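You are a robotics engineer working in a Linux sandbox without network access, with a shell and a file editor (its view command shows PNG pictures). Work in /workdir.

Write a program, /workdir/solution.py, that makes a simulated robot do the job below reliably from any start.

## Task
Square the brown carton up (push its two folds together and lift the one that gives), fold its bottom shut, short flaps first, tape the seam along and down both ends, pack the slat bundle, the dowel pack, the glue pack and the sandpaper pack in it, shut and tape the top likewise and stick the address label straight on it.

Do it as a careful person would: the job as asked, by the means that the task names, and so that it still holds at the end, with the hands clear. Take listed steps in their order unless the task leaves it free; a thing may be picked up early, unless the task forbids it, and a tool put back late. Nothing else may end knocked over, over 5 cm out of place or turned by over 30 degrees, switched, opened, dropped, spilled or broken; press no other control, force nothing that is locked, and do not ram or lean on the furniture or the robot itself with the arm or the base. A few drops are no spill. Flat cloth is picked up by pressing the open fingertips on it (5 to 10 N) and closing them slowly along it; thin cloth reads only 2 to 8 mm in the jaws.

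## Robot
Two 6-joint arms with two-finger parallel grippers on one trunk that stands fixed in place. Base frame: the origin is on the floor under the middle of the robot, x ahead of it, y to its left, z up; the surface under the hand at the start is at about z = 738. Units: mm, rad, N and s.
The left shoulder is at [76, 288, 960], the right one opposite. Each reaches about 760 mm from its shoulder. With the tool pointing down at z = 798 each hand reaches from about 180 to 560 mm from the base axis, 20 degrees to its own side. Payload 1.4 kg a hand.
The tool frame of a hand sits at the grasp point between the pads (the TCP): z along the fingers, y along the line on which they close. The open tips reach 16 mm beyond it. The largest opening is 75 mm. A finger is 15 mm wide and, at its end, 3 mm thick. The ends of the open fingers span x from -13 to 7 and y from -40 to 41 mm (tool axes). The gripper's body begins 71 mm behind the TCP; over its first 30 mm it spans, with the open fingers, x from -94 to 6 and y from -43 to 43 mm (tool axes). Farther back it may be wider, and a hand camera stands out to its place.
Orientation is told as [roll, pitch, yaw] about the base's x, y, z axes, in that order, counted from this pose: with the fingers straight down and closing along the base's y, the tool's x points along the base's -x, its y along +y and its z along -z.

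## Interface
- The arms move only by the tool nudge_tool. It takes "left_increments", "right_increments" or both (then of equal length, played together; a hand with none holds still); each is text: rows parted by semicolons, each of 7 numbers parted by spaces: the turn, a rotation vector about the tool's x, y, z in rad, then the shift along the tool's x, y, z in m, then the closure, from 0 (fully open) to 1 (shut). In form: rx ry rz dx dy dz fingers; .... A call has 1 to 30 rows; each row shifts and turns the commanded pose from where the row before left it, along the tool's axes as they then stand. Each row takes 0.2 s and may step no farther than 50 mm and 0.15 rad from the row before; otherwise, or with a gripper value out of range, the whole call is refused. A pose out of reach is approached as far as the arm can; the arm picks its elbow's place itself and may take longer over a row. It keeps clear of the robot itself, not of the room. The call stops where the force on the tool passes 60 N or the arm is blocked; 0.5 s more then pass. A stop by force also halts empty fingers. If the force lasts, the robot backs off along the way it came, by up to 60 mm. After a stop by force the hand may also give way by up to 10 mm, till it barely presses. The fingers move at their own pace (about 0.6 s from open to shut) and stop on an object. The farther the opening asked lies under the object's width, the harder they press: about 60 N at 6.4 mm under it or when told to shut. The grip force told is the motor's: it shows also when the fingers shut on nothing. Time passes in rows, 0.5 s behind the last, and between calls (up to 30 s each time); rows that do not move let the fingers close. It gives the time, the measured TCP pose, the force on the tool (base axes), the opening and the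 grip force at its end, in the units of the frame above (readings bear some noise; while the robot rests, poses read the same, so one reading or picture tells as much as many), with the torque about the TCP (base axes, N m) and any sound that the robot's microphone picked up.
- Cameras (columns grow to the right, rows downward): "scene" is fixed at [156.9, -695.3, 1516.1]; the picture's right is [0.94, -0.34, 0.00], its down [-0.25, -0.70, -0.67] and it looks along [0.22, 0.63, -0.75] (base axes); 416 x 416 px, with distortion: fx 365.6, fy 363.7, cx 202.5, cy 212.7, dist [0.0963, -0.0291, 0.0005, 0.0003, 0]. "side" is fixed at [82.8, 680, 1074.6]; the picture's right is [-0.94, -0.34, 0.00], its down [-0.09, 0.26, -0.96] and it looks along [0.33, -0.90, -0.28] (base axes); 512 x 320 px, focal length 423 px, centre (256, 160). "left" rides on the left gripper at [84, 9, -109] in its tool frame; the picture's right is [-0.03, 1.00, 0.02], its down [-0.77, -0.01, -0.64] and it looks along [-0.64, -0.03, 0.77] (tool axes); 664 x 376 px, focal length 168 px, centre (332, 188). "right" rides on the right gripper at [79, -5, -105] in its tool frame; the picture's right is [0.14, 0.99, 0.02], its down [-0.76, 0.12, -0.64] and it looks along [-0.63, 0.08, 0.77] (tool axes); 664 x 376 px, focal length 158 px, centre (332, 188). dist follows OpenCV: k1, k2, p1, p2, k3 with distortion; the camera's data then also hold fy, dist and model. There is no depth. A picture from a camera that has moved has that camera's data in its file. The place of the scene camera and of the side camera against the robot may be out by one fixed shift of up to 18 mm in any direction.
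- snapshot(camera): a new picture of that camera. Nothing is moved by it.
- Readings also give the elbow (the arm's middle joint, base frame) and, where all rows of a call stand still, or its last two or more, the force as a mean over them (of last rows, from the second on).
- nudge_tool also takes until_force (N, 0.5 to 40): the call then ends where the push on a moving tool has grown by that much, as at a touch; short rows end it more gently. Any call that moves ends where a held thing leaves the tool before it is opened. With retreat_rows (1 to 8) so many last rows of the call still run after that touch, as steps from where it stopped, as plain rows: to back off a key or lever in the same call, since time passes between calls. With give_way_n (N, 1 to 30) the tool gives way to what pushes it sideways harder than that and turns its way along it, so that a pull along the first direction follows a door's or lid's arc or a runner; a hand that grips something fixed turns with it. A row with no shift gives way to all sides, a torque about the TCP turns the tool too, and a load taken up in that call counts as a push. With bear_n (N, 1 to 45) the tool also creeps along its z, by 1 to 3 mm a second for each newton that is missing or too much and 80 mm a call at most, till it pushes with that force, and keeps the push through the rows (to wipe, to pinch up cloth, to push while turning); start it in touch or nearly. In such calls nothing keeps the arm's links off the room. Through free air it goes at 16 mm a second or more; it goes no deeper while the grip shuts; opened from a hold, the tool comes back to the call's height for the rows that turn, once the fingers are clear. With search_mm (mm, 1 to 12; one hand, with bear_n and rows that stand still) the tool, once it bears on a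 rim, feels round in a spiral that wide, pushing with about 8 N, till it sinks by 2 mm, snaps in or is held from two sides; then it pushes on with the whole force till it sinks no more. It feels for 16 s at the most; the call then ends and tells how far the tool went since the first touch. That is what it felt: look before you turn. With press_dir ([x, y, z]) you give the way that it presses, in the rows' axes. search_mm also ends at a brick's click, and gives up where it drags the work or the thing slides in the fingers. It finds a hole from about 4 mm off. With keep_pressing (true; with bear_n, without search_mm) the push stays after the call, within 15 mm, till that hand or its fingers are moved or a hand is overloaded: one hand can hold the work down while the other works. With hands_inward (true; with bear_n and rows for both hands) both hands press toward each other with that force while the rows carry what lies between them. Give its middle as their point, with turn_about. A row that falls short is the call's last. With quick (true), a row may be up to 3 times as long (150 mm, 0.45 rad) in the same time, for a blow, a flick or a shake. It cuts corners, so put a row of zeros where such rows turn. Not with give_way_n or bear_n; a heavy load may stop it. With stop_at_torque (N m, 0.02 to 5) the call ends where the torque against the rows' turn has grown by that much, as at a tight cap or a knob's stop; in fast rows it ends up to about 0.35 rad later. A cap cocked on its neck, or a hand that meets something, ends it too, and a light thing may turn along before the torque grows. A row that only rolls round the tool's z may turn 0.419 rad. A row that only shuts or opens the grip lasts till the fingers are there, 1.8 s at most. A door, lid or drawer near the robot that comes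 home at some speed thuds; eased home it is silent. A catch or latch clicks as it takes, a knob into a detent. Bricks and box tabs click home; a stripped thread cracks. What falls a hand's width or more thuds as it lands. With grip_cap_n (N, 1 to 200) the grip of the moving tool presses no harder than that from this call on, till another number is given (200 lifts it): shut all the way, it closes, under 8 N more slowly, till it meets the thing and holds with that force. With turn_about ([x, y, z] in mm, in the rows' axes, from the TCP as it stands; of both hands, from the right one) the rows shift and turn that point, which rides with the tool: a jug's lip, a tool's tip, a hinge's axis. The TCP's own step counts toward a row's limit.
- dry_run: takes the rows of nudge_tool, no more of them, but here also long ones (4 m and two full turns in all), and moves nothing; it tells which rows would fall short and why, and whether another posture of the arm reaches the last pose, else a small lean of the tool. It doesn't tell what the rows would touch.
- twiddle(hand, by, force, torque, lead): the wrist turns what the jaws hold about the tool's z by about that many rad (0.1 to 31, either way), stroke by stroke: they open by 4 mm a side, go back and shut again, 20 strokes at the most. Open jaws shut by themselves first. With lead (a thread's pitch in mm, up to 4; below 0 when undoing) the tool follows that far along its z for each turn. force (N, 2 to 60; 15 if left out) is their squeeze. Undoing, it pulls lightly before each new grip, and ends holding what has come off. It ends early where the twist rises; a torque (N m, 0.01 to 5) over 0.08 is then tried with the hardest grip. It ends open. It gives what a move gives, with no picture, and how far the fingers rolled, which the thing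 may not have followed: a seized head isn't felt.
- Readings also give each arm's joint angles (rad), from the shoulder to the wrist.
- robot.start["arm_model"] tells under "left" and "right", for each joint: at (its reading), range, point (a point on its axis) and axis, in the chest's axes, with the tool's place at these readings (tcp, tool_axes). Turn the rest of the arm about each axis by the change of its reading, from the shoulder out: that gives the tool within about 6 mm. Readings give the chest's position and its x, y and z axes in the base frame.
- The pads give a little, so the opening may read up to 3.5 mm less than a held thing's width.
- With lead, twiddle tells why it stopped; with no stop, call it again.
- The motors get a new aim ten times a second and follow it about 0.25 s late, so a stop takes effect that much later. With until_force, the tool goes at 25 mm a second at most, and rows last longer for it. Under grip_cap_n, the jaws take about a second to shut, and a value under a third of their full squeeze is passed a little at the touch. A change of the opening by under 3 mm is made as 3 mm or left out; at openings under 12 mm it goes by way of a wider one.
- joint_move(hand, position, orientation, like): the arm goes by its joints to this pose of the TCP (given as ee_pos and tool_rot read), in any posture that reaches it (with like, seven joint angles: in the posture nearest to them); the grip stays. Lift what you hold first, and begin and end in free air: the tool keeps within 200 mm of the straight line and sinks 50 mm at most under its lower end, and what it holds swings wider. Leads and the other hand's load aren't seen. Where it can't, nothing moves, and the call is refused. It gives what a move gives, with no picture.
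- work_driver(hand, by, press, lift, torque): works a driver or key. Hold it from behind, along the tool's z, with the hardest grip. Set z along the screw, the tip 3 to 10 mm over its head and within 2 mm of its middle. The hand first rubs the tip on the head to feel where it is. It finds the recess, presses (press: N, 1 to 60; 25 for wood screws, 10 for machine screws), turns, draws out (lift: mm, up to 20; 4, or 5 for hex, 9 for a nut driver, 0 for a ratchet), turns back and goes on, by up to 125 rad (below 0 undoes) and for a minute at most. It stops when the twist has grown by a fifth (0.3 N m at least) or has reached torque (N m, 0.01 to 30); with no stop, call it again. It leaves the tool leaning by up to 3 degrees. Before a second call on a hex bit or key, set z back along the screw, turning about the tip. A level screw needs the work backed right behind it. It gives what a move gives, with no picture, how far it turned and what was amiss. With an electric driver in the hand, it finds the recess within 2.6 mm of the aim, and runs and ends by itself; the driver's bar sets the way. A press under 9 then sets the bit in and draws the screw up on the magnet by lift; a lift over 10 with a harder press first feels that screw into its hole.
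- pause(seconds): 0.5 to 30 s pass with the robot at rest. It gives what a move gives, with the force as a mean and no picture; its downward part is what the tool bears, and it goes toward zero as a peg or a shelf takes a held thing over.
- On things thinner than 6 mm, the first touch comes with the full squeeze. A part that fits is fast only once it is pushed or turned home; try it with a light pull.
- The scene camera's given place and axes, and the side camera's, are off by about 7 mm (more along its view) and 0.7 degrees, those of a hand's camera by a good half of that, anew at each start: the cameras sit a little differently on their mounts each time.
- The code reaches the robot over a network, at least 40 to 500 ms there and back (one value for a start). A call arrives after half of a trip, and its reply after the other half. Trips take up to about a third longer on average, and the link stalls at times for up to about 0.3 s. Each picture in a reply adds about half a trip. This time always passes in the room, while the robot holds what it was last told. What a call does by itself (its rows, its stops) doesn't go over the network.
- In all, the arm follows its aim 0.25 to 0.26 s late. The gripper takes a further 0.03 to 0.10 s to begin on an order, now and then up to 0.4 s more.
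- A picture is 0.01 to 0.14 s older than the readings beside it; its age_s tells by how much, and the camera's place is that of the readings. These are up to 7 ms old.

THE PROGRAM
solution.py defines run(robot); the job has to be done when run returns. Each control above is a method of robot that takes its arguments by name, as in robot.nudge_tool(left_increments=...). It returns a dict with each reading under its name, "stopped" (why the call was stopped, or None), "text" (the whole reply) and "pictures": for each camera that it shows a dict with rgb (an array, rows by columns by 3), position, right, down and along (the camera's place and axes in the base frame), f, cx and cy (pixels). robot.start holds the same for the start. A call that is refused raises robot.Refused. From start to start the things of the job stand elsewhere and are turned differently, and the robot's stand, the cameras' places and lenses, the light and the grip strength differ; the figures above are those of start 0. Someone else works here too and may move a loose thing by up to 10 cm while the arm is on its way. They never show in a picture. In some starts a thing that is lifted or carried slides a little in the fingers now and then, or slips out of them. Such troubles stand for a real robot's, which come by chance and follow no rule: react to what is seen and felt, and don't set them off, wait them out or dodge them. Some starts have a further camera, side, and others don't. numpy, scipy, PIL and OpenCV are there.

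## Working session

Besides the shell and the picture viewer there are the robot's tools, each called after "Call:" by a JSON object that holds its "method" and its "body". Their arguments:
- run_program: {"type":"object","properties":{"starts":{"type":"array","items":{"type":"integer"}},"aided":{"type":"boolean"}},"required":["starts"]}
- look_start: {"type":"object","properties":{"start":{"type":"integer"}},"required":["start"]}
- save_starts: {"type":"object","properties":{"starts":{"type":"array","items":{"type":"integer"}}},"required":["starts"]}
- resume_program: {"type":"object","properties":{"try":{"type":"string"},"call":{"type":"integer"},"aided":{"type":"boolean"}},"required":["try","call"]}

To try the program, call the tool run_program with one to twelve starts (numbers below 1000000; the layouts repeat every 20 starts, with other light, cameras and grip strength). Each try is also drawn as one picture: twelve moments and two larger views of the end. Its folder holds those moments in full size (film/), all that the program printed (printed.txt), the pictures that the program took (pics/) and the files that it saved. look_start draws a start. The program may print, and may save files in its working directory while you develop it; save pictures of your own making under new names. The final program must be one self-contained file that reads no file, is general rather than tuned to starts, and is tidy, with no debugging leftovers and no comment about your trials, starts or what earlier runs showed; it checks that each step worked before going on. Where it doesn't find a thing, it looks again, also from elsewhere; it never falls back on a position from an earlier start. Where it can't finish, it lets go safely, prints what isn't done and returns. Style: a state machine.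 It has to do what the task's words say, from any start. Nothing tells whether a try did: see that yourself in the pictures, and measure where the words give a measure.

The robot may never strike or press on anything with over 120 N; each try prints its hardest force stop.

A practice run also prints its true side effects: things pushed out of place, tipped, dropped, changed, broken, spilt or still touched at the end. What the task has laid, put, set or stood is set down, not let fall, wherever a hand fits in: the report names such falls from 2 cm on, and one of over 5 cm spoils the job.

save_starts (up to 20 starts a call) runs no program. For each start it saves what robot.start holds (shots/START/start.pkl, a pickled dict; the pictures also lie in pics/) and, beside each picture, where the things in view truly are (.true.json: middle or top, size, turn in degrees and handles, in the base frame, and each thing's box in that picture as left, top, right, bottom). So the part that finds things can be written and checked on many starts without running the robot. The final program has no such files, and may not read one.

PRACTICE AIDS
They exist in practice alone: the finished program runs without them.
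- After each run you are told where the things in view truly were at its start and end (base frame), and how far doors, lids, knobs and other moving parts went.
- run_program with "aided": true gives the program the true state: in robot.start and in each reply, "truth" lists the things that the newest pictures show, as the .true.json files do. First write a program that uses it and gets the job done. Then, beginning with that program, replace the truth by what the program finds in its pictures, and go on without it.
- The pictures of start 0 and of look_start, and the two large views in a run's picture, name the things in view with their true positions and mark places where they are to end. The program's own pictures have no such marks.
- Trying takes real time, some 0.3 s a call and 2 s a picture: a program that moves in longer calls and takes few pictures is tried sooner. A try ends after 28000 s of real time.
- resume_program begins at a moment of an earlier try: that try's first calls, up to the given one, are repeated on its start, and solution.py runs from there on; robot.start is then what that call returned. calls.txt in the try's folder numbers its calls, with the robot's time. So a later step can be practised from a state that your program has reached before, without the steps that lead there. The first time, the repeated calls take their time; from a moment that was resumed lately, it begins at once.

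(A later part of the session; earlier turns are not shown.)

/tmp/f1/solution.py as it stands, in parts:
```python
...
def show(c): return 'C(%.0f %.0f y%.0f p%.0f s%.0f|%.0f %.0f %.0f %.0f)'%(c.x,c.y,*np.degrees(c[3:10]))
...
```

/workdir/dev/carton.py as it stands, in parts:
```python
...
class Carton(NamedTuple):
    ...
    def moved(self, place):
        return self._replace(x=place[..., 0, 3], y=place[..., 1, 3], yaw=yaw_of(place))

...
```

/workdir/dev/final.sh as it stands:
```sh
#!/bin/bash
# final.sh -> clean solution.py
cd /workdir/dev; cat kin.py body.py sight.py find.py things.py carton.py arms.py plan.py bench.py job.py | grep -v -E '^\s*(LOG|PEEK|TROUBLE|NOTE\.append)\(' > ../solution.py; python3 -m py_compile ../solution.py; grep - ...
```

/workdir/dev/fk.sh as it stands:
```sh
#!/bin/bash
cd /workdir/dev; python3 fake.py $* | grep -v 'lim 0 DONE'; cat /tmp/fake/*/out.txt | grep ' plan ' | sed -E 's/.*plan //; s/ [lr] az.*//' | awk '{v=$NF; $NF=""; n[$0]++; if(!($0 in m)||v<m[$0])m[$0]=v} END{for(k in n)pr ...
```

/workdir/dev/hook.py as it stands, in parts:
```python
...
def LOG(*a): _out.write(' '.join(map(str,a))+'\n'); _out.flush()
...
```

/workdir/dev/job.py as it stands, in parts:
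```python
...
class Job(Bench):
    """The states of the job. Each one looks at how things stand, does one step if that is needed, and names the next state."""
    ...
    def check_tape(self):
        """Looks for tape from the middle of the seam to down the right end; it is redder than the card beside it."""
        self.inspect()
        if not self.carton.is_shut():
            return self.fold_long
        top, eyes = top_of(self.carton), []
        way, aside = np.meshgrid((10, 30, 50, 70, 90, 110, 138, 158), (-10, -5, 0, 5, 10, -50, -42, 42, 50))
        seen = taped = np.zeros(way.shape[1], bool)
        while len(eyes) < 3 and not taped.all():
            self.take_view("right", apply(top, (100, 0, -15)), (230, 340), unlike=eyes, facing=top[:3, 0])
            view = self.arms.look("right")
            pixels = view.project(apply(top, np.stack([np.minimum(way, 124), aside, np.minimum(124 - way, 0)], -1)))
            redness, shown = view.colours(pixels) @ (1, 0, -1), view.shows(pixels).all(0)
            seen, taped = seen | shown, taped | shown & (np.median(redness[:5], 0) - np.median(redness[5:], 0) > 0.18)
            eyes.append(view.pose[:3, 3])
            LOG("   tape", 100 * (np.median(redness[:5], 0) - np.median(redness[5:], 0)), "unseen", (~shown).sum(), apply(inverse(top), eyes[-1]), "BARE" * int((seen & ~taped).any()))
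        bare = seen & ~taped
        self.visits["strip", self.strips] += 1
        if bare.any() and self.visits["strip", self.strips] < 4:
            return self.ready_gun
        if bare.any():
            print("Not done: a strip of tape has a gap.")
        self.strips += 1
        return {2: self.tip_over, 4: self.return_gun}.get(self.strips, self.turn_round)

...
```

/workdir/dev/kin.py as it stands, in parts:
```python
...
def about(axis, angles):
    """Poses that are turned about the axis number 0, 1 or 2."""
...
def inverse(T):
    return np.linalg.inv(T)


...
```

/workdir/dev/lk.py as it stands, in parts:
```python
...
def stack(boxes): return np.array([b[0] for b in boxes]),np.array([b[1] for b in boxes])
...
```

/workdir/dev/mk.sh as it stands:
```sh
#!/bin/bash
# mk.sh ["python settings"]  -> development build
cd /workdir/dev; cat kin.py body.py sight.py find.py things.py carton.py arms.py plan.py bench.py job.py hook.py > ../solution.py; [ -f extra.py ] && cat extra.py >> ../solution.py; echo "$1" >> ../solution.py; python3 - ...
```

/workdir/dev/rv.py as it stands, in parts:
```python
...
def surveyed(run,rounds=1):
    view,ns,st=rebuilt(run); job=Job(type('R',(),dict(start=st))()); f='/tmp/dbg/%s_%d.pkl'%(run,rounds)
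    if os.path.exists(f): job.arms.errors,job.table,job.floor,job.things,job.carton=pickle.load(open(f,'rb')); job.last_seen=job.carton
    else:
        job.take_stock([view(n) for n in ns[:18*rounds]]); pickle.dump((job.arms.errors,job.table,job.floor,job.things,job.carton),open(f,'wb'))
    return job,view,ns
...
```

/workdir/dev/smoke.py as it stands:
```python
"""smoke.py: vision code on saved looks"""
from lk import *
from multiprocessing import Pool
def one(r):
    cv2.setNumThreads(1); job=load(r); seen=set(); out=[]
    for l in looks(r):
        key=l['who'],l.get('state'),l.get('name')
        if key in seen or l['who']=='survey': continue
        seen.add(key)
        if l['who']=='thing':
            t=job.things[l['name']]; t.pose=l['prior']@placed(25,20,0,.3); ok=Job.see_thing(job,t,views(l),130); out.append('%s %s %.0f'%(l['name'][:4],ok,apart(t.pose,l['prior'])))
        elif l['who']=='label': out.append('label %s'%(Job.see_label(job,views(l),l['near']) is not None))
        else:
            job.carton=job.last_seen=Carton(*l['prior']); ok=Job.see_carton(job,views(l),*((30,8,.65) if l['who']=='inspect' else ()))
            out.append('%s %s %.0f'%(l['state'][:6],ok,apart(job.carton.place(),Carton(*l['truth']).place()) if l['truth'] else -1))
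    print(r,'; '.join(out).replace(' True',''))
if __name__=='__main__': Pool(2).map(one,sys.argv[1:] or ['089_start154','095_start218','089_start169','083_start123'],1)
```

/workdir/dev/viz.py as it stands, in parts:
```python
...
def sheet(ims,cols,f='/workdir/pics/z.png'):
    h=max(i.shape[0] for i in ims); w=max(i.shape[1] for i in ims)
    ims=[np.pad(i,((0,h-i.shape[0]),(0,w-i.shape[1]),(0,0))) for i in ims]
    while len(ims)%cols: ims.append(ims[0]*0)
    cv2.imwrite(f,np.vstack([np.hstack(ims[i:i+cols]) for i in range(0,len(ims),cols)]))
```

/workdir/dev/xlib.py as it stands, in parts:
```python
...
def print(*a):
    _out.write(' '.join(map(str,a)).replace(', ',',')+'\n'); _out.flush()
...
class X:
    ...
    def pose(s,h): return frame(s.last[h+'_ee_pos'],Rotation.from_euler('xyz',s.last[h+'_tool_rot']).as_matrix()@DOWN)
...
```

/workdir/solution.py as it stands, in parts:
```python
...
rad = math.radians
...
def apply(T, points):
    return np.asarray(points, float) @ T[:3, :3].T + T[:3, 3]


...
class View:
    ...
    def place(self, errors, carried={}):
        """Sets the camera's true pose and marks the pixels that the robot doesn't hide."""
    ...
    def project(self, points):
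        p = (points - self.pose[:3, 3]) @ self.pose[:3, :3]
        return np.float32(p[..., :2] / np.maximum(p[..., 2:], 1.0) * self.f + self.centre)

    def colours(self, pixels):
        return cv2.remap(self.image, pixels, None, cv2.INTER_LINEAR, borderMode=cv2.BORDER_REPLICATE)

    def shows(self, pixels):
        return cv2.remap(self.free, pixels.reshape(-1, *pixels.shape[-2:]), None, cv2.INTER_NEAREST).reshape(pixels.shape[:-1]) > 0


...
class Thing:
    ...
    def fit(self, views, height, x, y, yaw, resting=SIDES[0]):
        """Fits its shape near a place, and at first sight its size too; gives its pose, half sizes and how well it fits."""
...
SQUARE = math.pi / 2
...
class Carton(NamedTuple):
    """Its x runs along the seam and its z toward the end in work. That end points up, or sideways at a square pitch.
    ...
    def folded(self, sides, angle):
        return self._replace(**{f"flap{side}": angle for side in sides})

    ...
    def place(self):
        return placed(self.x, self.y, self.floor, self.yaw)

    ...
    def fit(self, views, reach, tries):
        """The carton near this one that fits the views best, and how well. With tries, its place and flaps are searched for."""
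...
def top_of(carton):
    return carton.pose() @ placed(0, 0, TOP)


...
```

View /workdir/pics/z.png

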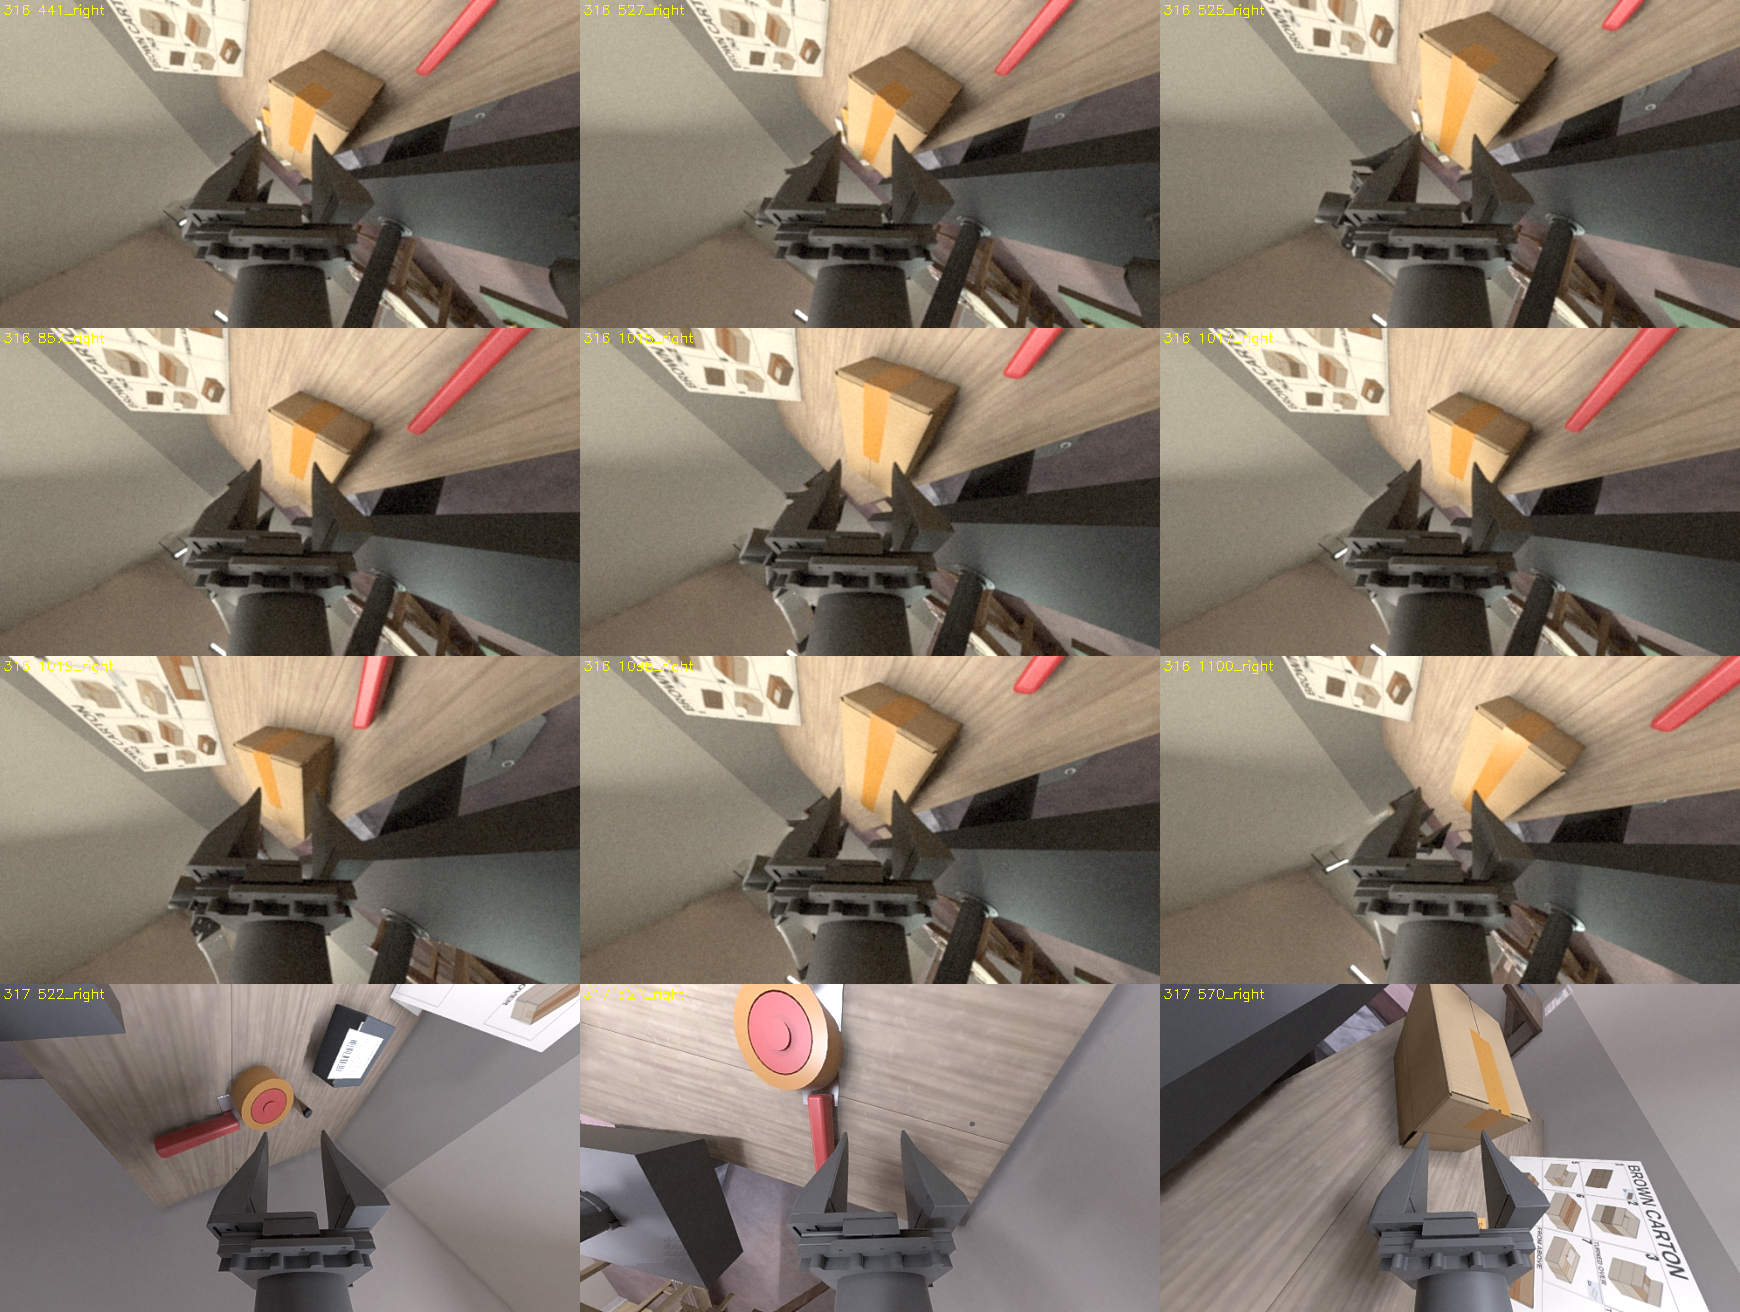

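```bash
cd /workdir/dev; mkdir -p /tmp/dbg; ./mk.sh "TROUBLES=30"; cat > z9.py <<'E'
from rv import *
np.set_printoptions(precision=2,suppress=True,linewidth=170)
job,view,ns=surveyed('106_start316',1); E=job.arms.errors; ims=[]
for pre,ks,other in (((437,439),(441,443),0),((523,525),(527,529,531),0),((853,855),(857,859),SQUARE),((1012,1015),(1017,1019,1022),SQUARE),((1096,1098),(1100,1102,1104),SQUARE)):
    c,q=Carton(380,-10,job.floor,rad(-65),other_flaps=other).folded(range(4),SQUARE).fit([view(n,60).place(E) for n in pre],40,20); print(show(c),'%.2f'%q)
    top=top_of(c); way, aside = np.meshgrid((10, 30, 50, 70, 90, 110, 138, 158), (-10, -5, 0, 5, 10, -50, -42, 42, 50))
    for k in ks:
        v=view(k,52).place(E); px=v.project(apply(top, np.stack([np.minimum(way, 124), aside, np.minimum(124 - way, 0)], -1))); col=v.colours(px); red=col@(1,0,-1)
        raw_=np.log(np.maximum(np.exp(col)-6,1))@(1,0,-1)
        print(k,np.median(red[:5],0)-np.median(red[5:],0),v.shows(px).all(0).astype(int),np.median(np.exp(col[:5,-1])-8,0).round(),np.median(np.exp(col[5:,-1])-8,0).round(),(np.median(raw_[:5],0)-np.median(raw_[5:],0))[-2:])
        w,a=np.meshgrid(np.arange(-124,225.),np.arange(-85,86.)); px=v.project(apply(top, np.stack([np.minimum(w, 124), a, np.minimum(124 - w, 0)], -1)))
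        im=np.clip(np.exp(v.colours(px))-8,0,255); im=np.ascontiguousarray(np.uint8(255*(im/im.max())**.7)); cv2.putText(im,str(k),(3,14),0,.5,(255,255,0),1); ims.append(im)
sheet(ims,4)
E
timeout 550 python3 z9.py; ./final.sh; cmp ../solution.py clean_105.py && echo same
```

```text
C(372 -13 y-68 p0 s0|90 90 90 90) 0.52
441 [0.83 0.79 0.82 0.72 0.68 0.67 0.61 0.53] [0 0 0 0 0 1 1 1] [79.00 47.00 17.00] [71.00 51.00 30.00] [0.72 0.64]
443 [0.66 0.70 0.72 0.66 0.67 0.68 0.51 0.47] [0 0 1 1 1 1 1 1] [77.00 47.00 20.00] [69.00 49.00 31.00] [0.61 0.55]
C(382 -11 y-73 p0 s1|90 90 90 90) 0.51
527 [0.75 0.77 0.79 0.75 0.70 0.64 0.59 0.54] [0 0 0 0 0 1 1 1] [80.00 47.00 18.00] [69.00 49.00 30.00] [0.71 0.64]
529 [0.58 0.55 0.53 0.66 0.68 0.64 0.41 0.36] [0 0 0 1 1 1 1 1] [79.00 48.00 22.00] [68.00 51.00 31.00] [0.48 0.42]
531 [-0.20  0.49  0.62  0.69  0.62  0.58  0.54  0.48] [0 0 0 1 1 1 1 1] [67.00 38.00 14.00] [61.00 42.00 24.00] [0.70 0.60]
C(385 -17 y-65 p0 s-1|90 90 90 90) 0.65
857 [0.76 0.78 0.86 0.73 0.71 0.62 0.47 0.40] [0 0 0 0 1 1 1 1] [82.00 49.00 22.00] [71.00 51.00 32.00] [0.56 0.47]
859 [0.70 0.68 0.70 0.68 0.68 0.68 0.39 0.35] [0 0 1 1 1 1 1 1] [90.00 55.00 26.00] [76.00 55.00 35.00] [0.45 0.40]
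C(385 -16 y-65 p0 s-1|90 90 90 90) 0.66
1017 [0.80 0.80 0.80 0.73 0.72 0.66 0.52 0.50] [0 0 0 0 1 1 1 1] [82.00 49.00 19.00] [73.00 53.00 32.00] [0.62 0.60]
1019 [0.70 0.74 0.73 0.72 0.71 0.68 0.37 0.35] [0 0 1 1 1 1 1 1] [85.00 52.00 25.00] [74.00 54.00 33.00] [0.43 0.40]
1022 [0.10 0.24 0.37 0.54 0.66 0.70 0.57 0.53] [1 1 1 1 1 1 1 1] [77.00 45.00 17.00] [71.00 51.00 32.00] [0.69 0.64]
C(379 -6 y-69 p0 s-1|90 90 90 90) 0.60
1100 [0.71 0.72 0.62 0.52 0.40 0.18 0.39 0.30] [1 1 1 1 1 1 1 1] [87.00 55.00 26.00] [74.00 54.00 33.00] [0.46 0.35]
1102 [0.66 0.69 0.68 0.71 0.72 0.67 0.44 0.39] [0 1 1 1 1 1 1 1] [82.00 49.00 23.00] [72.00 51.00 33.00] [0.52 0.46]
1104 [ 0.11 -0.16  0.18  0.89  0.31  0.51  0.68  0.54] [0 0 0 0 0 0 0 0] [76.00 43.00 15.00] [68.00 47.00 28.00] [0.86 0.66]
2674 ../solution.py
same
```

View /workdir/pics/z.png

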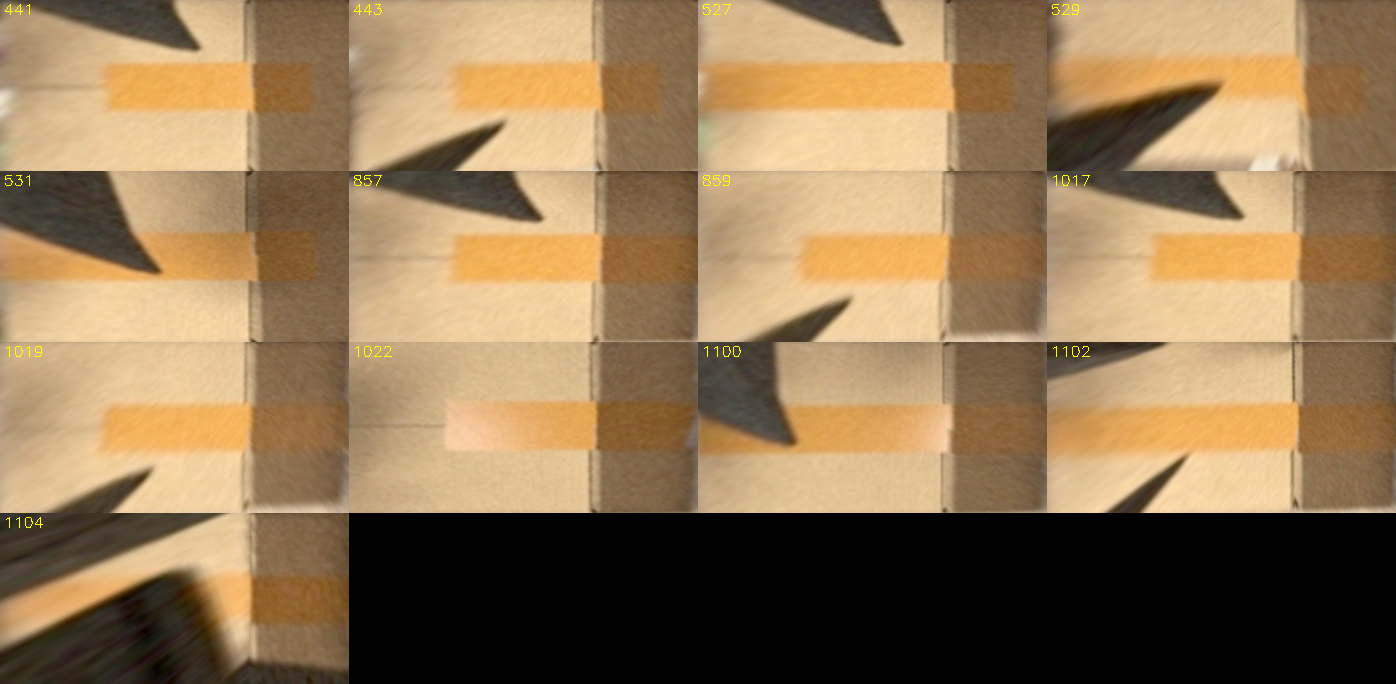

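```bash
cd /workdir/dev; grep -n -i "reach" ../runs/106_start314/calls.txt | cut -c1-250 | head; n=$(grep -n -i "reach" ../runs/106_start314/calls.txt | head -1 | cut -d: -f1); sed -n "1,3p" ../runs/106_start314/calls.txt | cut -c1-200; tail -n 105 ../runs/106_start314/calls.txt | head -60 | cut -c1-90; sed -n 60,153p arms.py
```

```text
1 1.7 s nudge_tool
2 3.2 s nudge_tool
3 7.8 s nudge_tool
1033 2110.0 s nudge_tool
1034 2112.2 s nudge_tool
1035 2113.7 s nudge_tool
1036 2115.1 s nudge_tool
1037 2115.3 s snapshot
1038 2118.1 s nudge_tool
1039 2118.3 s snapshot
1040 2121.5 s nudge_tool
1041 2121.7 s snapshot
1042 2125.7 s nudge_tool
1043 2125.9 s snapshot
1044 2127.4 s nudge_tool
1045 2131.8 s nudge_tool
1046 2132.0 s snapshot
1047 2133.8 s nudge_tool
1048 2135.2 s nudge_tool
1049 2138.1 s nudge_tool
1050 2143.9 s nudge_tool
1051 2146.0 s nudge_tool
1052 2148.6 s nudge_tool
1053 2150.0 s nudge_tool
1054 2152.2 s nudge_tool
1055 2153.7 s nudge_tool
1056 2155.8 s nudge_tool
1057 2156.0 s snapshot
1058 2163.0 s nudge_tool
1059 2164.7 s nudge_tool
1060 2165.0 s snapshot
1061 2166.4 s nudge_tool
1062 2169.8 s nudge_tool
1063 2170.0 s snapshot
1064 2173.2 s nudge_tool
1065 2174.5 s nudge_tool
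1066 2177.1 s nudge_tool
1067 2184.2 s nudge_tool
1068 2185.5 s nudge_tool
1069 2187.1 s nudge_tool
1070 2189.6 s nudge_tool
1071 2190.9 s nudge_tool
1072 2193.2 s nudge_tool
1073 2194.7 s nudge_tool
1074 2196.1 s nudge_tool
1075 2196.3 s snapshot
1076 2200.7 s nudge_tool
1077 2200.9 s snapshot
1078 2203.0 s nudge_tool
1079 2203.2 s snapshot
1080 2207.3 s nudge_tool
1081 2207.5 s snapshot
1082 2213.6 s nudge_tool
1083 2215.1 s nudge_tool
1084 2220.3 s nudge_tool
1085 2227.1 s nudge_tool
1086 2228.1 s nudge_tool
1087 2228.3 s snapshot
1088 2228.6 s snapshot
1089 2230.2 s nudge_tool
1090 2232.7 s nudge_tool
1091 2234.3 s nudge_tool
1092 2235.8 s nudge_tool
        if weight:
            q = q + jacobian(hand, q, centre)[2] * weight * (1 / JOINT_STIFFNESS + JOINT_FLEX)
        return tool_pose(hand, within_limits(hand, q - sag(q) - self.errors[hand][:6]))

    def move(self, paths, step=30.0, rows=1):
        """Moves the hands together through their poses, by at most step mm in a row."""
        paths = {h: np.reshape(path, (-1, 4, 4)) for h, path in paths.items()}
        tracks = {h: [self.command[h]] for h in paths}
        for i in range(max(map(len, paths.values()))):
            legs = {h: (tracks[h][-1], self.motor_pose(h, path[min(i, len(path) - 1)])) for h, path in paths.items()}
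            changes = [inverse(A) @ B for A, B in legs.values()]
            n = math.ceil(max([rows] + [np.linalg.norm(D[:3, 3]) / step for D in changes]
                              + [np.linalg.norm(to_rotvec(D[:3, :3])) / 0.13 for D in changes]))
            for h, (A, B) in legs.items():
                tracks[h] += [blend(A, B, (k + 1) / n) for k in range(n)]
        self.aimed.update({h: path[-1] for h, path in paths.items()})
        for first in range(0, len(tracks[h]) - 1, 30):
            self.play({h: track[first:first + 31] for h, track in tracks.items()})

    def play(self, tracks, **settings):
        rows = {}
        for h, track in tracks.items():
            changes = [inverse(A) @ B for A, B in zip(track, track[1:])]
            rows[h + "_increments"] = ";".join(" ".join(f"{v:.7f}" for v in (
                *to_rotvec(D[:3, :3]), *D[:3, 3] / 1000, 1 - self.opening[h] / WIDEST)) for D in changes)
        try:
            self.reading = self.robot.nudge_tool(**rows, **settings)
        except self.robot.Refused as refusal:
            raise Trouble(f"the move is refused: {refusal}") from refusal
        moving = any(track[0] is not track[-1] for track in tracks.values())
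        stopped, short_row = self.reading["stopped"], moving and re.search(r"out of reach.*?(\d+)", self.reading["text"])
        for h, track in tracks.items():
            self.command[h] = track[:int(short_row[1]) + 1][-1] if short_row else self.read_pose(h) if stopped else track[-1]
            if stopped or short_row or apart(self.command[h], self.read_pose(h)) > 30:
                self.in_doubt.add(h)
        if stopped or short_row:
            self.aimed.update({h: self.pose(h) for h in tracks})
            raise (Moved if "left the tool" in str(stopped) else Trouble)(f"the move ended early: {stopped or 'out of reach'}")

    def renew_command(self, hand):
        """Tells the robot the whole pose of a hand, so that the rows count from a known one again."""
        T = self.command[hand]
        with contextlib.suppress(self.robot.Refused):
            self.reading = self.robot.joint_move(hand=hand, position=T[:3, 3].tolist(), like=list(self.reading[hand + "_joint angles"]),
                                                 orientation=Rotation.from_matrix(T[:3, :3] @ DOWN).as_euler("xyz").tolist())
            if self.reading["stopped"]:
                self.command[hand] = self.read_pose(hand)
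            else:
                self.in_doubt.remove(hand)

    def settle(self, hand):
        """Moves the hand on by as much as the joints' friction has kept it from its aim."""
        self.move({hand: shifted(self.aimed[hand], np.clip(apply(self.aimed[hand], TIP) - self.tip(hand), -9, 9))}, rows=2)

    def grip(self, hand, opening, force=200):
        if opening != self.opening[hand]:
            self.opening[hand] = opening
            self.play({hand: [self.command[hand]] * 3}, grip_cap_n=force)

    def wait(self, seconds):
        self.reading = self.robot.pause(seconds=seconds)

    def route(self, hand, goal, boxes, alone=False):
        """Poses that lead to a goal, clear of the boxes and of the other arm; None if there is no way."""
        other = self.balls(OTHER[hand])

        def gap(q):
            balls = arm_balls(hand, q, self.width(hand), self.carried[hand])
            return np.min([gap_to_self(hand, balls), gap_between(balls, other) + (1000 if alone else -10), gap_to_boxes(balls, boxes)], 0)

        ends = joints_for(hand, self.aimed[hand])[0], joints_for(hand, goal)[0]
        path = find_path(*ends, gap, 35.0) or find_path(*ends, gap, 20.0)
        if path is None:
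            return None
        way = np.r_[0, np.cumsum(np.abs(np.diff(path, axis=0) * (1.4, 1.4, 1.2, 1, 1, 1)).max(1) + 1e-9)]
        shares = np.linspace(0, way[-1], int(way[-1] / 0.085) + 2)[1:]
        return [tool_pose(hand, q) for q in np.column_stack([np.interp(shares, way, angles) for angles in np.transpose(path)])]

    def travel(self, hand, goal, boxes):
        """Goes through free air."""
        path = self.route(hand, goal, boxes)
        if not path:
            raise Trouble(f"the {hand} arm finds no free way")
        self.move({hand: path}, step=45)
        if hand in self.in_doubt:
            self.renew_command(hand)
        if np.linalg.norm(self.tip(hand) - apply(goal, TIP)) > 30:
            raise Trouble(f"the {hand} arm met something on its way")

    def look(self, hand):
        picture = self.robot.snapshot(camera=hand)["pictures"][hand]
        view = View(hand, picture, self.read_pose(hand), {h: self.joints(h) - self.errors[h][:6] for h in HANDS},
                    {h: self.width(h) for h in HANDS})
        return view.place(self.errors, self.carried)
```

```bash
cd /workdir/dev; cp job.py job_106.bak; python3 - <<'E'
s=open('job.py').read()
old=s[s.index("            redness, shown = view.colours(pixels)"):s.index("        bare = seen & ~taped")]
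new='''            colours, shown = view.colours(pixels), view.shows(pixels).all(0)
            red, green, blue = (np.median(colours[:5], 0) - np.median(colours[5:], 0)).T
            seen, taped = seen | shown, taped | shown & ((red - blue > 0.18) | (red > 0.08) & (red > green))
            eyes.append(view.pose[:3, 3])
            LOG("   tape", 100 * (red - blue), "unseen", (~shown).sum(), apply(inverse(top), eyes[-1]), "BARE" * int((seen & ~taped).any()))
'''
s=s.replace(old,new).replace("it is redder than the card beside it.","it is redder than the card beside it, or else it gleams.")
open('job.py','w').write(s)
s=open('z9.py').read()
a=s.index("        print(k,np"); b=s.index("        w,a=np.meshgrid")
s=s[:a]+"        d=np.median(col[:5],0)-np.median(col[5:],0); print(k,'r',d[:,0],'r-g',d[:,0]-d[:,1],v.shows(px).all(0).astype(int))\n"+s[b:]
s=s.replace("(10, 30, 50, 70, 90, 110, 138, 158)","(-90,-60,10, 30, 70, 110, 138, 200)")
open('z9.py','w').write(s)
E
./mk.sh "TROUBLES=30"; timeout 500 python3 z9.py
```

```text
C(372 -13 y-68 p0 s0|90 90 90 90) 0.52
441 r [-0.08 -0.02  0.05  0.31  0.18  0.05  0.10 -0.01] r-g [ 0.02 -0.01  0.23  0.22  0.25  0.22  0.23  0.02] [0 0 0 0 0 1 1 1]
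443 r [-0.08 -0.01  0.35  0.05  0.07  0.05  0.05  0.00] r-g [-0.03 -0.02  0.18  0.21  0.22  0.21  0.17 -0.03] [0 0 0 0 1 1 1 1]
C(382 -11 y-73 p0 s1|90 90 90 90) 0.51
527 r [-0.07 -0.03  0.02  0.04  0.49  0.05  0.08  0.02] r-g [0.23 0.22 0.23 0.21 0.24 0.20 0.21 0.01] [1 0 0 0 0 1 1 1]
529 r [ 0.81  0.85 -0.25 -0.69  0.03  0.04 -0.03  0.04] r-g [0.17 0.21 0.18 0.29 0.21 0.19 0.18 0.01] [0 0 0 0 1 1 1 1]
531 r [ 0.70  0.63 -1.48 -0.05  0.03  0.00  0.03 -0.02] r-g [ 0.26  0.26 -0.06  0.18  0.21  0.20  0.16  0.01] [0 0 0 0 1 1 1 1]
C(385 -17 y-65 p0 s-1|90 90 90 90) 0.65
857 r [-0.10 -0.02  0.24  0.56  0.05  0.06  0.13  0.11] r-g [-0.01  0.00  0.23  0.22  0.23  0.20  0.18  0.15] [0 0 0 0 0 1 1 1]
859 r [-0.14 -0.05  0.05  0.06  0.05  0.05  0.14  0.16] r-g [0.02 0.04 0.22 0.20 0.23 0.22 0.18 0.14] [0 0 0 0 1 1 1 1]
C(385 -16 y-65 p0 s-1|90 90 90 90) 0.66
1017 r [-0.17 -0.07  0.07  0.36  0.06  0.07  0.05  0.09] r-g [ 0.02 -0.00  0.23  0.21  0.21  0.22  0.17  0.17] [0 0 0 0 0 1 1 1]
1019 r [-0.12 -0.03  0.07  0.05  0.05  0.03  0.13  0.18] r-g [-0.01  0.02  0.20  0.22  0.20  0.21  0.15  0.10] [0 0 0 0 1 1 1 1]
1022 r [-0.14 -0.02  0.13  0.10  0.06  0.02  0.12  0.09] r-g [-0.02  0.02  0.09  0.13  0.21  0.22  0.20  0.19] [0 1 1 1 1 1 1 0]
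C(379 -6 y-69 p0 s-1|90 90 90 90) 0.60
1100 r [-0.12 -0.57  0.06  0.06  0.10  0.14  0.10  0.15] r-g [ 0.19 -0.08  0.22  0.21  0.17  0.10  0.16  0.12] [0 0 1 1 1 1 1 1]
1102 r [0.01 0.04 0.08 0.04 0.03 0.04 0.10 0.12] r-g [0.19 0.20 0.22 0.23 0.22 0.22 0.12 0.17] [0 1 0 1 1 1 1 1]
1104 r [ 1.67  1.52 -0.81 -0.78 -0.43  0.15  0.03  0.09] r-g [ 0.26  0.23  0.07 -0.02  0.34  0.18  0.20  0.21] [0 0 0 0 0 0 0 0]
```

```bash
cd /workdir/dev; sed -i 's/(red > 0.08) & (red > green))/(red > 0.07) \& (red - green > 0.04))/' job.py; grep -n "red - blue > 0.18" job.py; ./mk.sh "TROUBLES=30"; timeout 100 python3 smoke.py 2>&1 | tail -4; timeout 450 ./fk.sh 3 12; grep -n "check_tape" hook.py fake.py; python3 - <<'E'
import sys; sys.path.insert(0,'/workdir/dev')
from rv import *
job,view,ns=surveyed('106_start316',1); E=job.arms.errors
job.carton,q=Carton(380,-10,job.floor,rad(-65),other_flaps=SQUARE).folded(range(4),SQUARE).fit([view(n,60).place(E) for n in (1012,1015)],40,20)
job.inspect=lambda:None; job.take_view=lambda *a,**k:None
for name,c in (('taped end',job.carton),('bare end',job.carton.moved(job.carton.place()@about(2,math.pi)))):
    job.carton=c; vs=iter((1017,1019,1022)); job.arms.look=lambda h:view(next(vs),52).place(E); job.strips=2
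    print(name,Job.check_tape(job).__name__)
E
```

```text
754:            seen, taped = seen | shown, taped | shown & ((red - blue > 0.18) | (red > 0.07) & (red - green > 0.04))
089_start154 slat 7; sand 2; glue 3; dowe 1; lay_ou 11; recove 3
089_start169 slat 20; sand 3; glue 2; lay_ou 4; lay_ou 2; dowe 6; recove 0
083_start123 slat 2; glue 3; dowe 2; lay_ou 2; lay_ou 2; sand 2; recove 1
095_start218 slat 2; sand 2; glue 21; recove 4; lay_ou 3; lay_ou 3; dowe 5; square 2; square False 3; stand_ 5; stand_ 3; fold_s 2; fold_s 2
crease a flap 160/14; push it along 229/13; fold the flaps 180/10; pin the label 20/25; pack the slat bundle 99/32; tape the seam 80/17; take the label 20/20; move the slat bundle 100/30; pack the glue pack 99/32; press the label down 20/36; move the glue pack 94/31; turn the carton over 20/32; move the carton 196/14; move the dowel pack 95/17; move the sandpaper pack 85/35; pack the sandpaper pack 99/35; pack the dowel pack 98/20; move the tape gun 29/8;    tape [78 78 78 75 71 66 53 50] unseen 4 [271 -103 173] 
   tape [73 75 72 69 71 66 36 34] unseen 2 [234 -193 137] 
   tape [10 24 37 56 66 70 57 55] unseen 0 [293 59 183] 
taped end turn_round
   tape [75 1 -4 -0 1 -1 2 -1] unseen 8 [-271 103 173] 
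   tape [70 0 -0 0 -1 0 4 0] unseen 8 [-234 193 137] 
   tape [2 3 -2 3 4 -2 0 1] unseen 3 [-293 -59 183] BARE
bare end ready_gun
```

```bash
cd /workdir/dev; ./final.sh; python3 tidy.py | grep unused; cp ../solution.py clean_107.py; diff clean_105.py clean_107.py
```

```text
2675 ../solution.py
unused def run 2671
unused local match_marks 391 ['skip']
2342c2342
<         """Looks for tape from the middle of the seam to down the right end; it is redder than the card beside it."""
---
>         """Looks for tape from the middle of the seam to down the right end; it is redder than the card beside it, or else it gleams."""
2353,2354c2353,2355
<             redness, shown = view.colours(pixels) @ (1, 0, -1), view.shows(pixels).all(0)
<             seen, taped = seen | shown, taped | shown & (np.median(redness[:5], 0) - np.median(redness[5:], 0) > 0.18)
---
>             colours, shown = view.colours(pixels), view.shows(pixels).all(0)
>             red, green, blue = (np.median(colours[:5], 0) - np.median(colours[5:], 0)).T
>             seen, taped = seen | shown, taped | shown & ((red - blue > 0.18) | (red > 0.07) & (red - green > 0.04))
```

Call:
{"method": "run_program", "body": {"starts": [321,322,323,324,326,327,329,332,334,336,338,339]}}

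```text
start 321: the program ran to its end; ended at 2229 s after 1141 calls; force stops 0; side effects: none; picture: runs/108_start321/film.png
truly, at the start (base frame, mm): brown carton middle [365.0, 106.0, 750.0], turned -54.0 degrees; slat bundle middle [406.0, 438.0, 760.0], turned -125.0 degrees; brown carton inside top [329.0, 80.0, 836.0], turned -54.0 degrees; dowel pack middle [254.0, 376.0, 764.0], turned 35.0 degrees; glue pack middle [581.0, 242.0, 765.0], turned -59.0 degrees; sandpaper pack middle [598.0, 100.0, 760.0], turned 136.0 degrees; address label middle [758.0, -226.0, 823.0], turned -83.0 degrees; brown carton left wall middle [344.0, 135.0, 757.0], turned to 2.0 degrees (shut 90.0, open 0.0); brown carton left top flap middle [417.0, 188.0, 757.0], turned to 0.0 degrees (shut 90.0, open 0.0); brown carton front bottom flap middle [289.0, 51.0, 750.0], turned to 0.0 degrees (shut 90.0, open 0.0); brown carton back bottom flap middle [390.0, -86.0, 760.0], turned to 0.0 degrees (shut 90.0, open 0.0); brown carton left bottom flap middle [272.0, 82.0, 757.0], turned to 0.0 degrees (shut 90.0, open 0.0); brown carton front top flap middle [441.0, 162.0, 750.0], turned to 0.0 degrees (shut 90.0, open 0.0); brown carton back wall middle [465.0, -31.0, 760.0], turned to 178.0 degrees (shut 90.0, open 0.0); brown carton back top flap middle [541.0, 25.0, 760.0], turned to 0.0 degrees (shut 90.0, open 0.0)
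truly, at the end (base frame, mm): brown carton middle [443.0, 50.0, 800.0], turned -60.0 degrees; slat bundle middle [397.0, 28.0, 767.0], turned -61.0 degrees; dowel pack middle [329.0, 11.0, 771.0], turned 120.0 degrees; glue pack middle [384.0, 47.0, 796.0], turned 121.0 degrees; sandpaper pack middle [332.0, 7.0, 799.0], turned -61.0 degrees; address label middle [333.0, -12.0, 853.0], turned 31.0 degrees; red tape gun middle [519.0, -355.0, 777.0], turned -29.0 degrees; brown carton left wall middle [306.0, 112.0, 800.0], turned to 90.3 degrees (shut 90.0, open 0.0); brown carton left top flap middle [328.0, 74.0, 847.0], turned to 89.9 degrees (shut 90.0, open 0.0); brown carton right wall middle [429.0, -99.0, 800.0], turned to 90.3 degrees (shut 90.0, open 0.0); brown carton right top flap middle [408.0, -61.0, 847.0], turned to 89.9 degrees (shut 90.0, open 0.0)
truly, parts that move: brown carton left wall turns from 90 (shut) to 0 (open) degrees: 2 at the start, 2 to 135 on the way, 90.3 at the end; brown carton left top flap turns from 90 (shut) to 0 (open) degrees: 0 at the start, 0 to 104.1 on the way, 89.9 at the end; brown carton front bottom flap turns from 90 (shut) to 0 (open) degrees: 0 at the start, -1.1 to 90.3 on the way, 90 at the end; brown carton back bottom flap turns from 90 (shut) to 0 (open) degrees: 0 at the start, -21.5 to 90.3 on the way, 90 at the end; brown carton left bottom flap turns from 90 (shut) to 0 (open) degrees: 0 at the start, 0 to 161.7 on the way, 89.7 at the end; brown carton front top flap turns from 90 (shut) to 0 (open) degrees: 0 at the start, -3.1 to 90.3 on the way, 90.2 at the end; brown carton back wall turns from 90 (shut) to 0 (open) degrees: 178 at the start, 45 to 178 on the way, 89.7 at the end; brown carton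 back top flap turns from 90 (shut) to 0 (open) degrees: 0 at the start, -21.8 to 90.3 on the way, 90.2 at the end
pack: the move ended early: stopped in row 5 (left hand): the held thing left the tool; the commanded pose is now the measured one
tape: the move ended early: stopped in row 25 (right hand): the held thing left the tool; the commanded pose is now the measured one
tape: the move ended early: stopped in row 27 (right hand): the held thing left the tool; the commanded pose is now the measured one

start 322: the program ran to its end; ended at 1931 s after 975 calls; force stops 0; side effects: none; picture: runs/108_start322/film.png
truly, at the start (base frame, mm): brown carton middle [310.0, -5.0, 750.0], turned -101.0 degrees; slat bundle middle [300.0, 189.0, 760.0], turned 173.0 degrees; brown carton inside top [267.0, 4.0, 837.0], turned -101.0 degrees; dowel pack middle [563.0, 44.0, 764.0], turned 70.0 degrees; glue pack middle [467.0, 284.0, 765.0], turned -17.0 degrees; sandpaper pack middle [375.0, 353.0, 760.0], turned -146.0 degrees; address label middle [450.0, -384.0, 824.0], turned -101.0 degrees; brown carton back wall middle [278.0, -172.0, 760.0], turned to 178.0 degrees (shut 90.0, open 0.0); brown carton back top flap middle [370.0, -190.0, 760.0], turned to 0.0 degrees (shut 90.0, open 0.0); brown carton front top flap middle [402.0, -23.0, 750.0], turned to 0.0 degrees (shut 90.0, open 0.0); brown carton left wall middle [317.0, 30.0, 757.0], turned to 2.0 degrees (shut 90.0, open 0.0); brown carton left top flap middle [405.0, 12.0, 757.0], turned to 0.0 degrees (shut 90.0, open 0.0); brown carton back bottom flap middle [186.0, -154.0, 760.0], turned to 0.0 degrees (shut 90.0, open 0.0); brown carton front bottom flap middle [218.0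, 13.0, 750.0], turned to 0.0 degrees (shut 90.0, open 0.0); brown carton left bottom flap middle [229.0, 47.0, 757.0], turned to 0.0 degrees (shut 90.0, open 0.0); label feeder middle [475.0, -389.0, 786.0], turned -101.0 degrees
truly, at the end (base frame, mm): brown carton middle [449.0, 41.0, 801.0], turned -64.0 degrees; slat bundle middle [400.0, 19.0, 767.0], turned -64.0 degrees; brown carton inside top [372.0, 2.0, 756.0], turned -64.0 degrees; dowel pack middle [333.0, 8.0, 770.0], turned 116.0 degrees; glue pack middle [391.0, 40.0, 796.0], turned 116.0 degrees; sandpaper pack middle [343.0, -13.0, 797.0], turned -63.0 degrees; address label middle [411.0, 25.0, 853.0], turned 27.0 degrees; red tape gun middle [249.0, -445.0, 777.0], turned 6.0 degrees; label feeder middle [476.0, -389.0, 786.0], turned -101.0 degrees; brown carton left wall middle [317.0, 111.0, 801.0], turned to 89.7 degrees (shut 90.0, open 0.0); brown carton left top flap middle [337.0, 72.0, 848.0], turned to 89.8 degrees (shut 90.0, open 0.0); brown carton right wall middle [426.0, -108.0, 801.0], turned to 89.7 degrees (shut 90.0, open 0.0); brown carton right top flap middle [406.0, -69.0, 848.0], turned to 89.8 degrees (shut 90.0, open 0.0)
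truly, parts that move: brown carton back wall turns from 90 (shut) to 0 (open) degrees: 178 at the start, 45 to 178 on the way, 90.3 at the end; brown carton back top flap turns from 90 (shut) to 0 (open) degrees: 0 at the start, -21.5 to 90.3 on the way, 90 at the end; brown carton front top flap turns from 90 (shut) to 0 (open) degrees: 0 at the start, -2 to 90.3 on the way, 90.1 at the end; brown carton left wall turns from 90 (shut) to 0 (open) degrees: 2 at the start, 2 to 135 on the way, 89.7 at the end; brown carton left top flap turns from 90 (shut) to 0 (open) degrees: 0 at the start, 0 to 108.4 on the way, 89.8 at the end; brown carton back bottom flap turns from 90 (shut) to 0 (open) degrees: 0 at the start, -21 to 90.3 on the way, 90 at the end; brown carton front bottom flap turns from 90 (shut) to 0 (open) degrees: 0 at the start, -3.7 to 90.3 on the way, 90 at the end; brown carton left bottom flap turns from 90 (shut) to 0 (open) degrees: 0 at the start, 0 to 163.2 on the way, 89.7 at the end

start 323: the program ran to its end; ended at 2271 s after 1066 calls; force stops 0; side effects: none; picture: runs/108_start323/film.png
truly, at the start (base frame, mm): brown carton middle [406.0, 112.0, 752.0], turned -59.0 degrees; slat bundle middle [263.0, 341.0, 761.0], turned 94.0 degrees; brown carton inside top [368.0, 88.0, 838.0], turned -59.0 degrees; dowel pack middle [347.0, 347.0, 765.0], turned 50.0 degrees; glue pack middle [472.0, 388.0, 766.0], turned 159.0 degrees; sandpaper pack middle [640.0, 223.0, 761.0], turned -51.0 degrees; address label middle [659.0, -269.0, 825.0], turned -102.0 degrees; brown carton front bottom flap middle [326.0, 63.0, 752.0], turned to 0.0 degrees (shut 90.0, open 0.0); brown carton left bottom flap middle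 [311.0, 95.0, 758.0], turned to 0.0 degrees (shut 90.0, open 0.0); brown carton back bottom flap middle [415.0, -82.0, 761.0], turned to 0.0 degrees (shut 90.0, open 0.0); brown carton left wall middle [388.0, 142.0, 758.0], turned to 2.0 degrees (shut 90.0, open 0.0); brown carton back wall middle [495.0, -33.0, 761.0], turned to 178.0 degrees (shut 90.0, open 0.0); brown carton left top flap middle [465.0, 189.0, 758.0], turned to 0.0 degrees (shut 90.0, open 0.0); brown carton front top flap middle [487.0, 161.0, 752.0], turned to 0.0 degrees (shut 90.0, open 0.0); brown carton back top flap middle [575.0, 16.0, 761.0], turned to 0.0 degrees (shut 90.0, open 0.0); red tape gun middle [421.0, -314.0, 779.0], turned -31.0 degrees
truly, at the end (base frame, mm): brown carton middle [460.0, 27.0, 802.0], turned -70.0 degrees; slat bundle middle [407.0, 11.0, 769.0], turned 110.0 degrees; brown carton inside top [378.0, -2.0, 758.0], turned -70.0 degrees; dowel pack middle [344.0, 4.0, 771.0], turned 109.0 degrees; glue pack middle [401.0, 31.0, 797.0], turned -71.0 degrees; sandpaper pack middle [345.0, 4.0, 799.0], turned 109.0 degrees; address label middle [343.0, -13.0, 855.0], turned 20.0 degrees; red tape gun middle [421.0, -316.0, 779.0], turned -38.0 degrees; brown carton right wall middle [419.0, -118.0, 802.0], turned to 89.3 degrees (shut 90.0, open 0.0); brown carton right top flap middle [404.0, -77.0, 849.0], turned to 89.9 degrees (shut 90.0, open 0.0); brown carton left wall middle [337.0, 112.0, 802.0], turned to 89.3 degrees (shut 90.0, open 0.0); brown carton left top flap middle [352.0, 72.0, 849.0], turned to 89.9 degrees (shut 90.0, open 0.0)
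truly, parts that move: brown carton front bottom flap turns from 90 (shut) to 0 (open) degrees: 0 at the start, -2.5 to 90.4 on the way, 90 at the end; brown carton left bottom flap turns from 90 (shut) to 0 (open) degrees: 0 at the start, -0.9 to 161.1 on the way, 89.7 at the end; brown carton back bottom flap turns from 90 (shut) to 0 (open) degrees: 0 at the start, -18.3 to 90.3 on the way, 90 at the end; brown carton left wall turns from 90 (shut) to 0 (open) degrees: 2 at the start, 2 to 135 on the way, 89.3 at the end; brown carton back wall turns from 90 (shut) to 0 (open) degrees: 178 at the start, 45 to 178 on the way, 90.7 at the end; brown carton left top flap turns from 90 (shut) to 0 (open) degrees: 0 at the start, 0 to 105.6 on the way, 89.9 at the end; brown carton front top flap turns from 90 (shut) to 0 (open) degrees: 0 at the start, -0.8 to 90.3 on the way, 90.1 at the end; brown carton back top flap turns from 90 (shut) to 0 (open) degrees: 0 at the start, -18.6 to 90.3 on the way, 90.2 at the end
clear space: the glue pack has moved

start 324: the program ran to its end; ended at 2071 s after 1095 calls; force stops 0; side effects: none; picture: runs/108_start324/film.png
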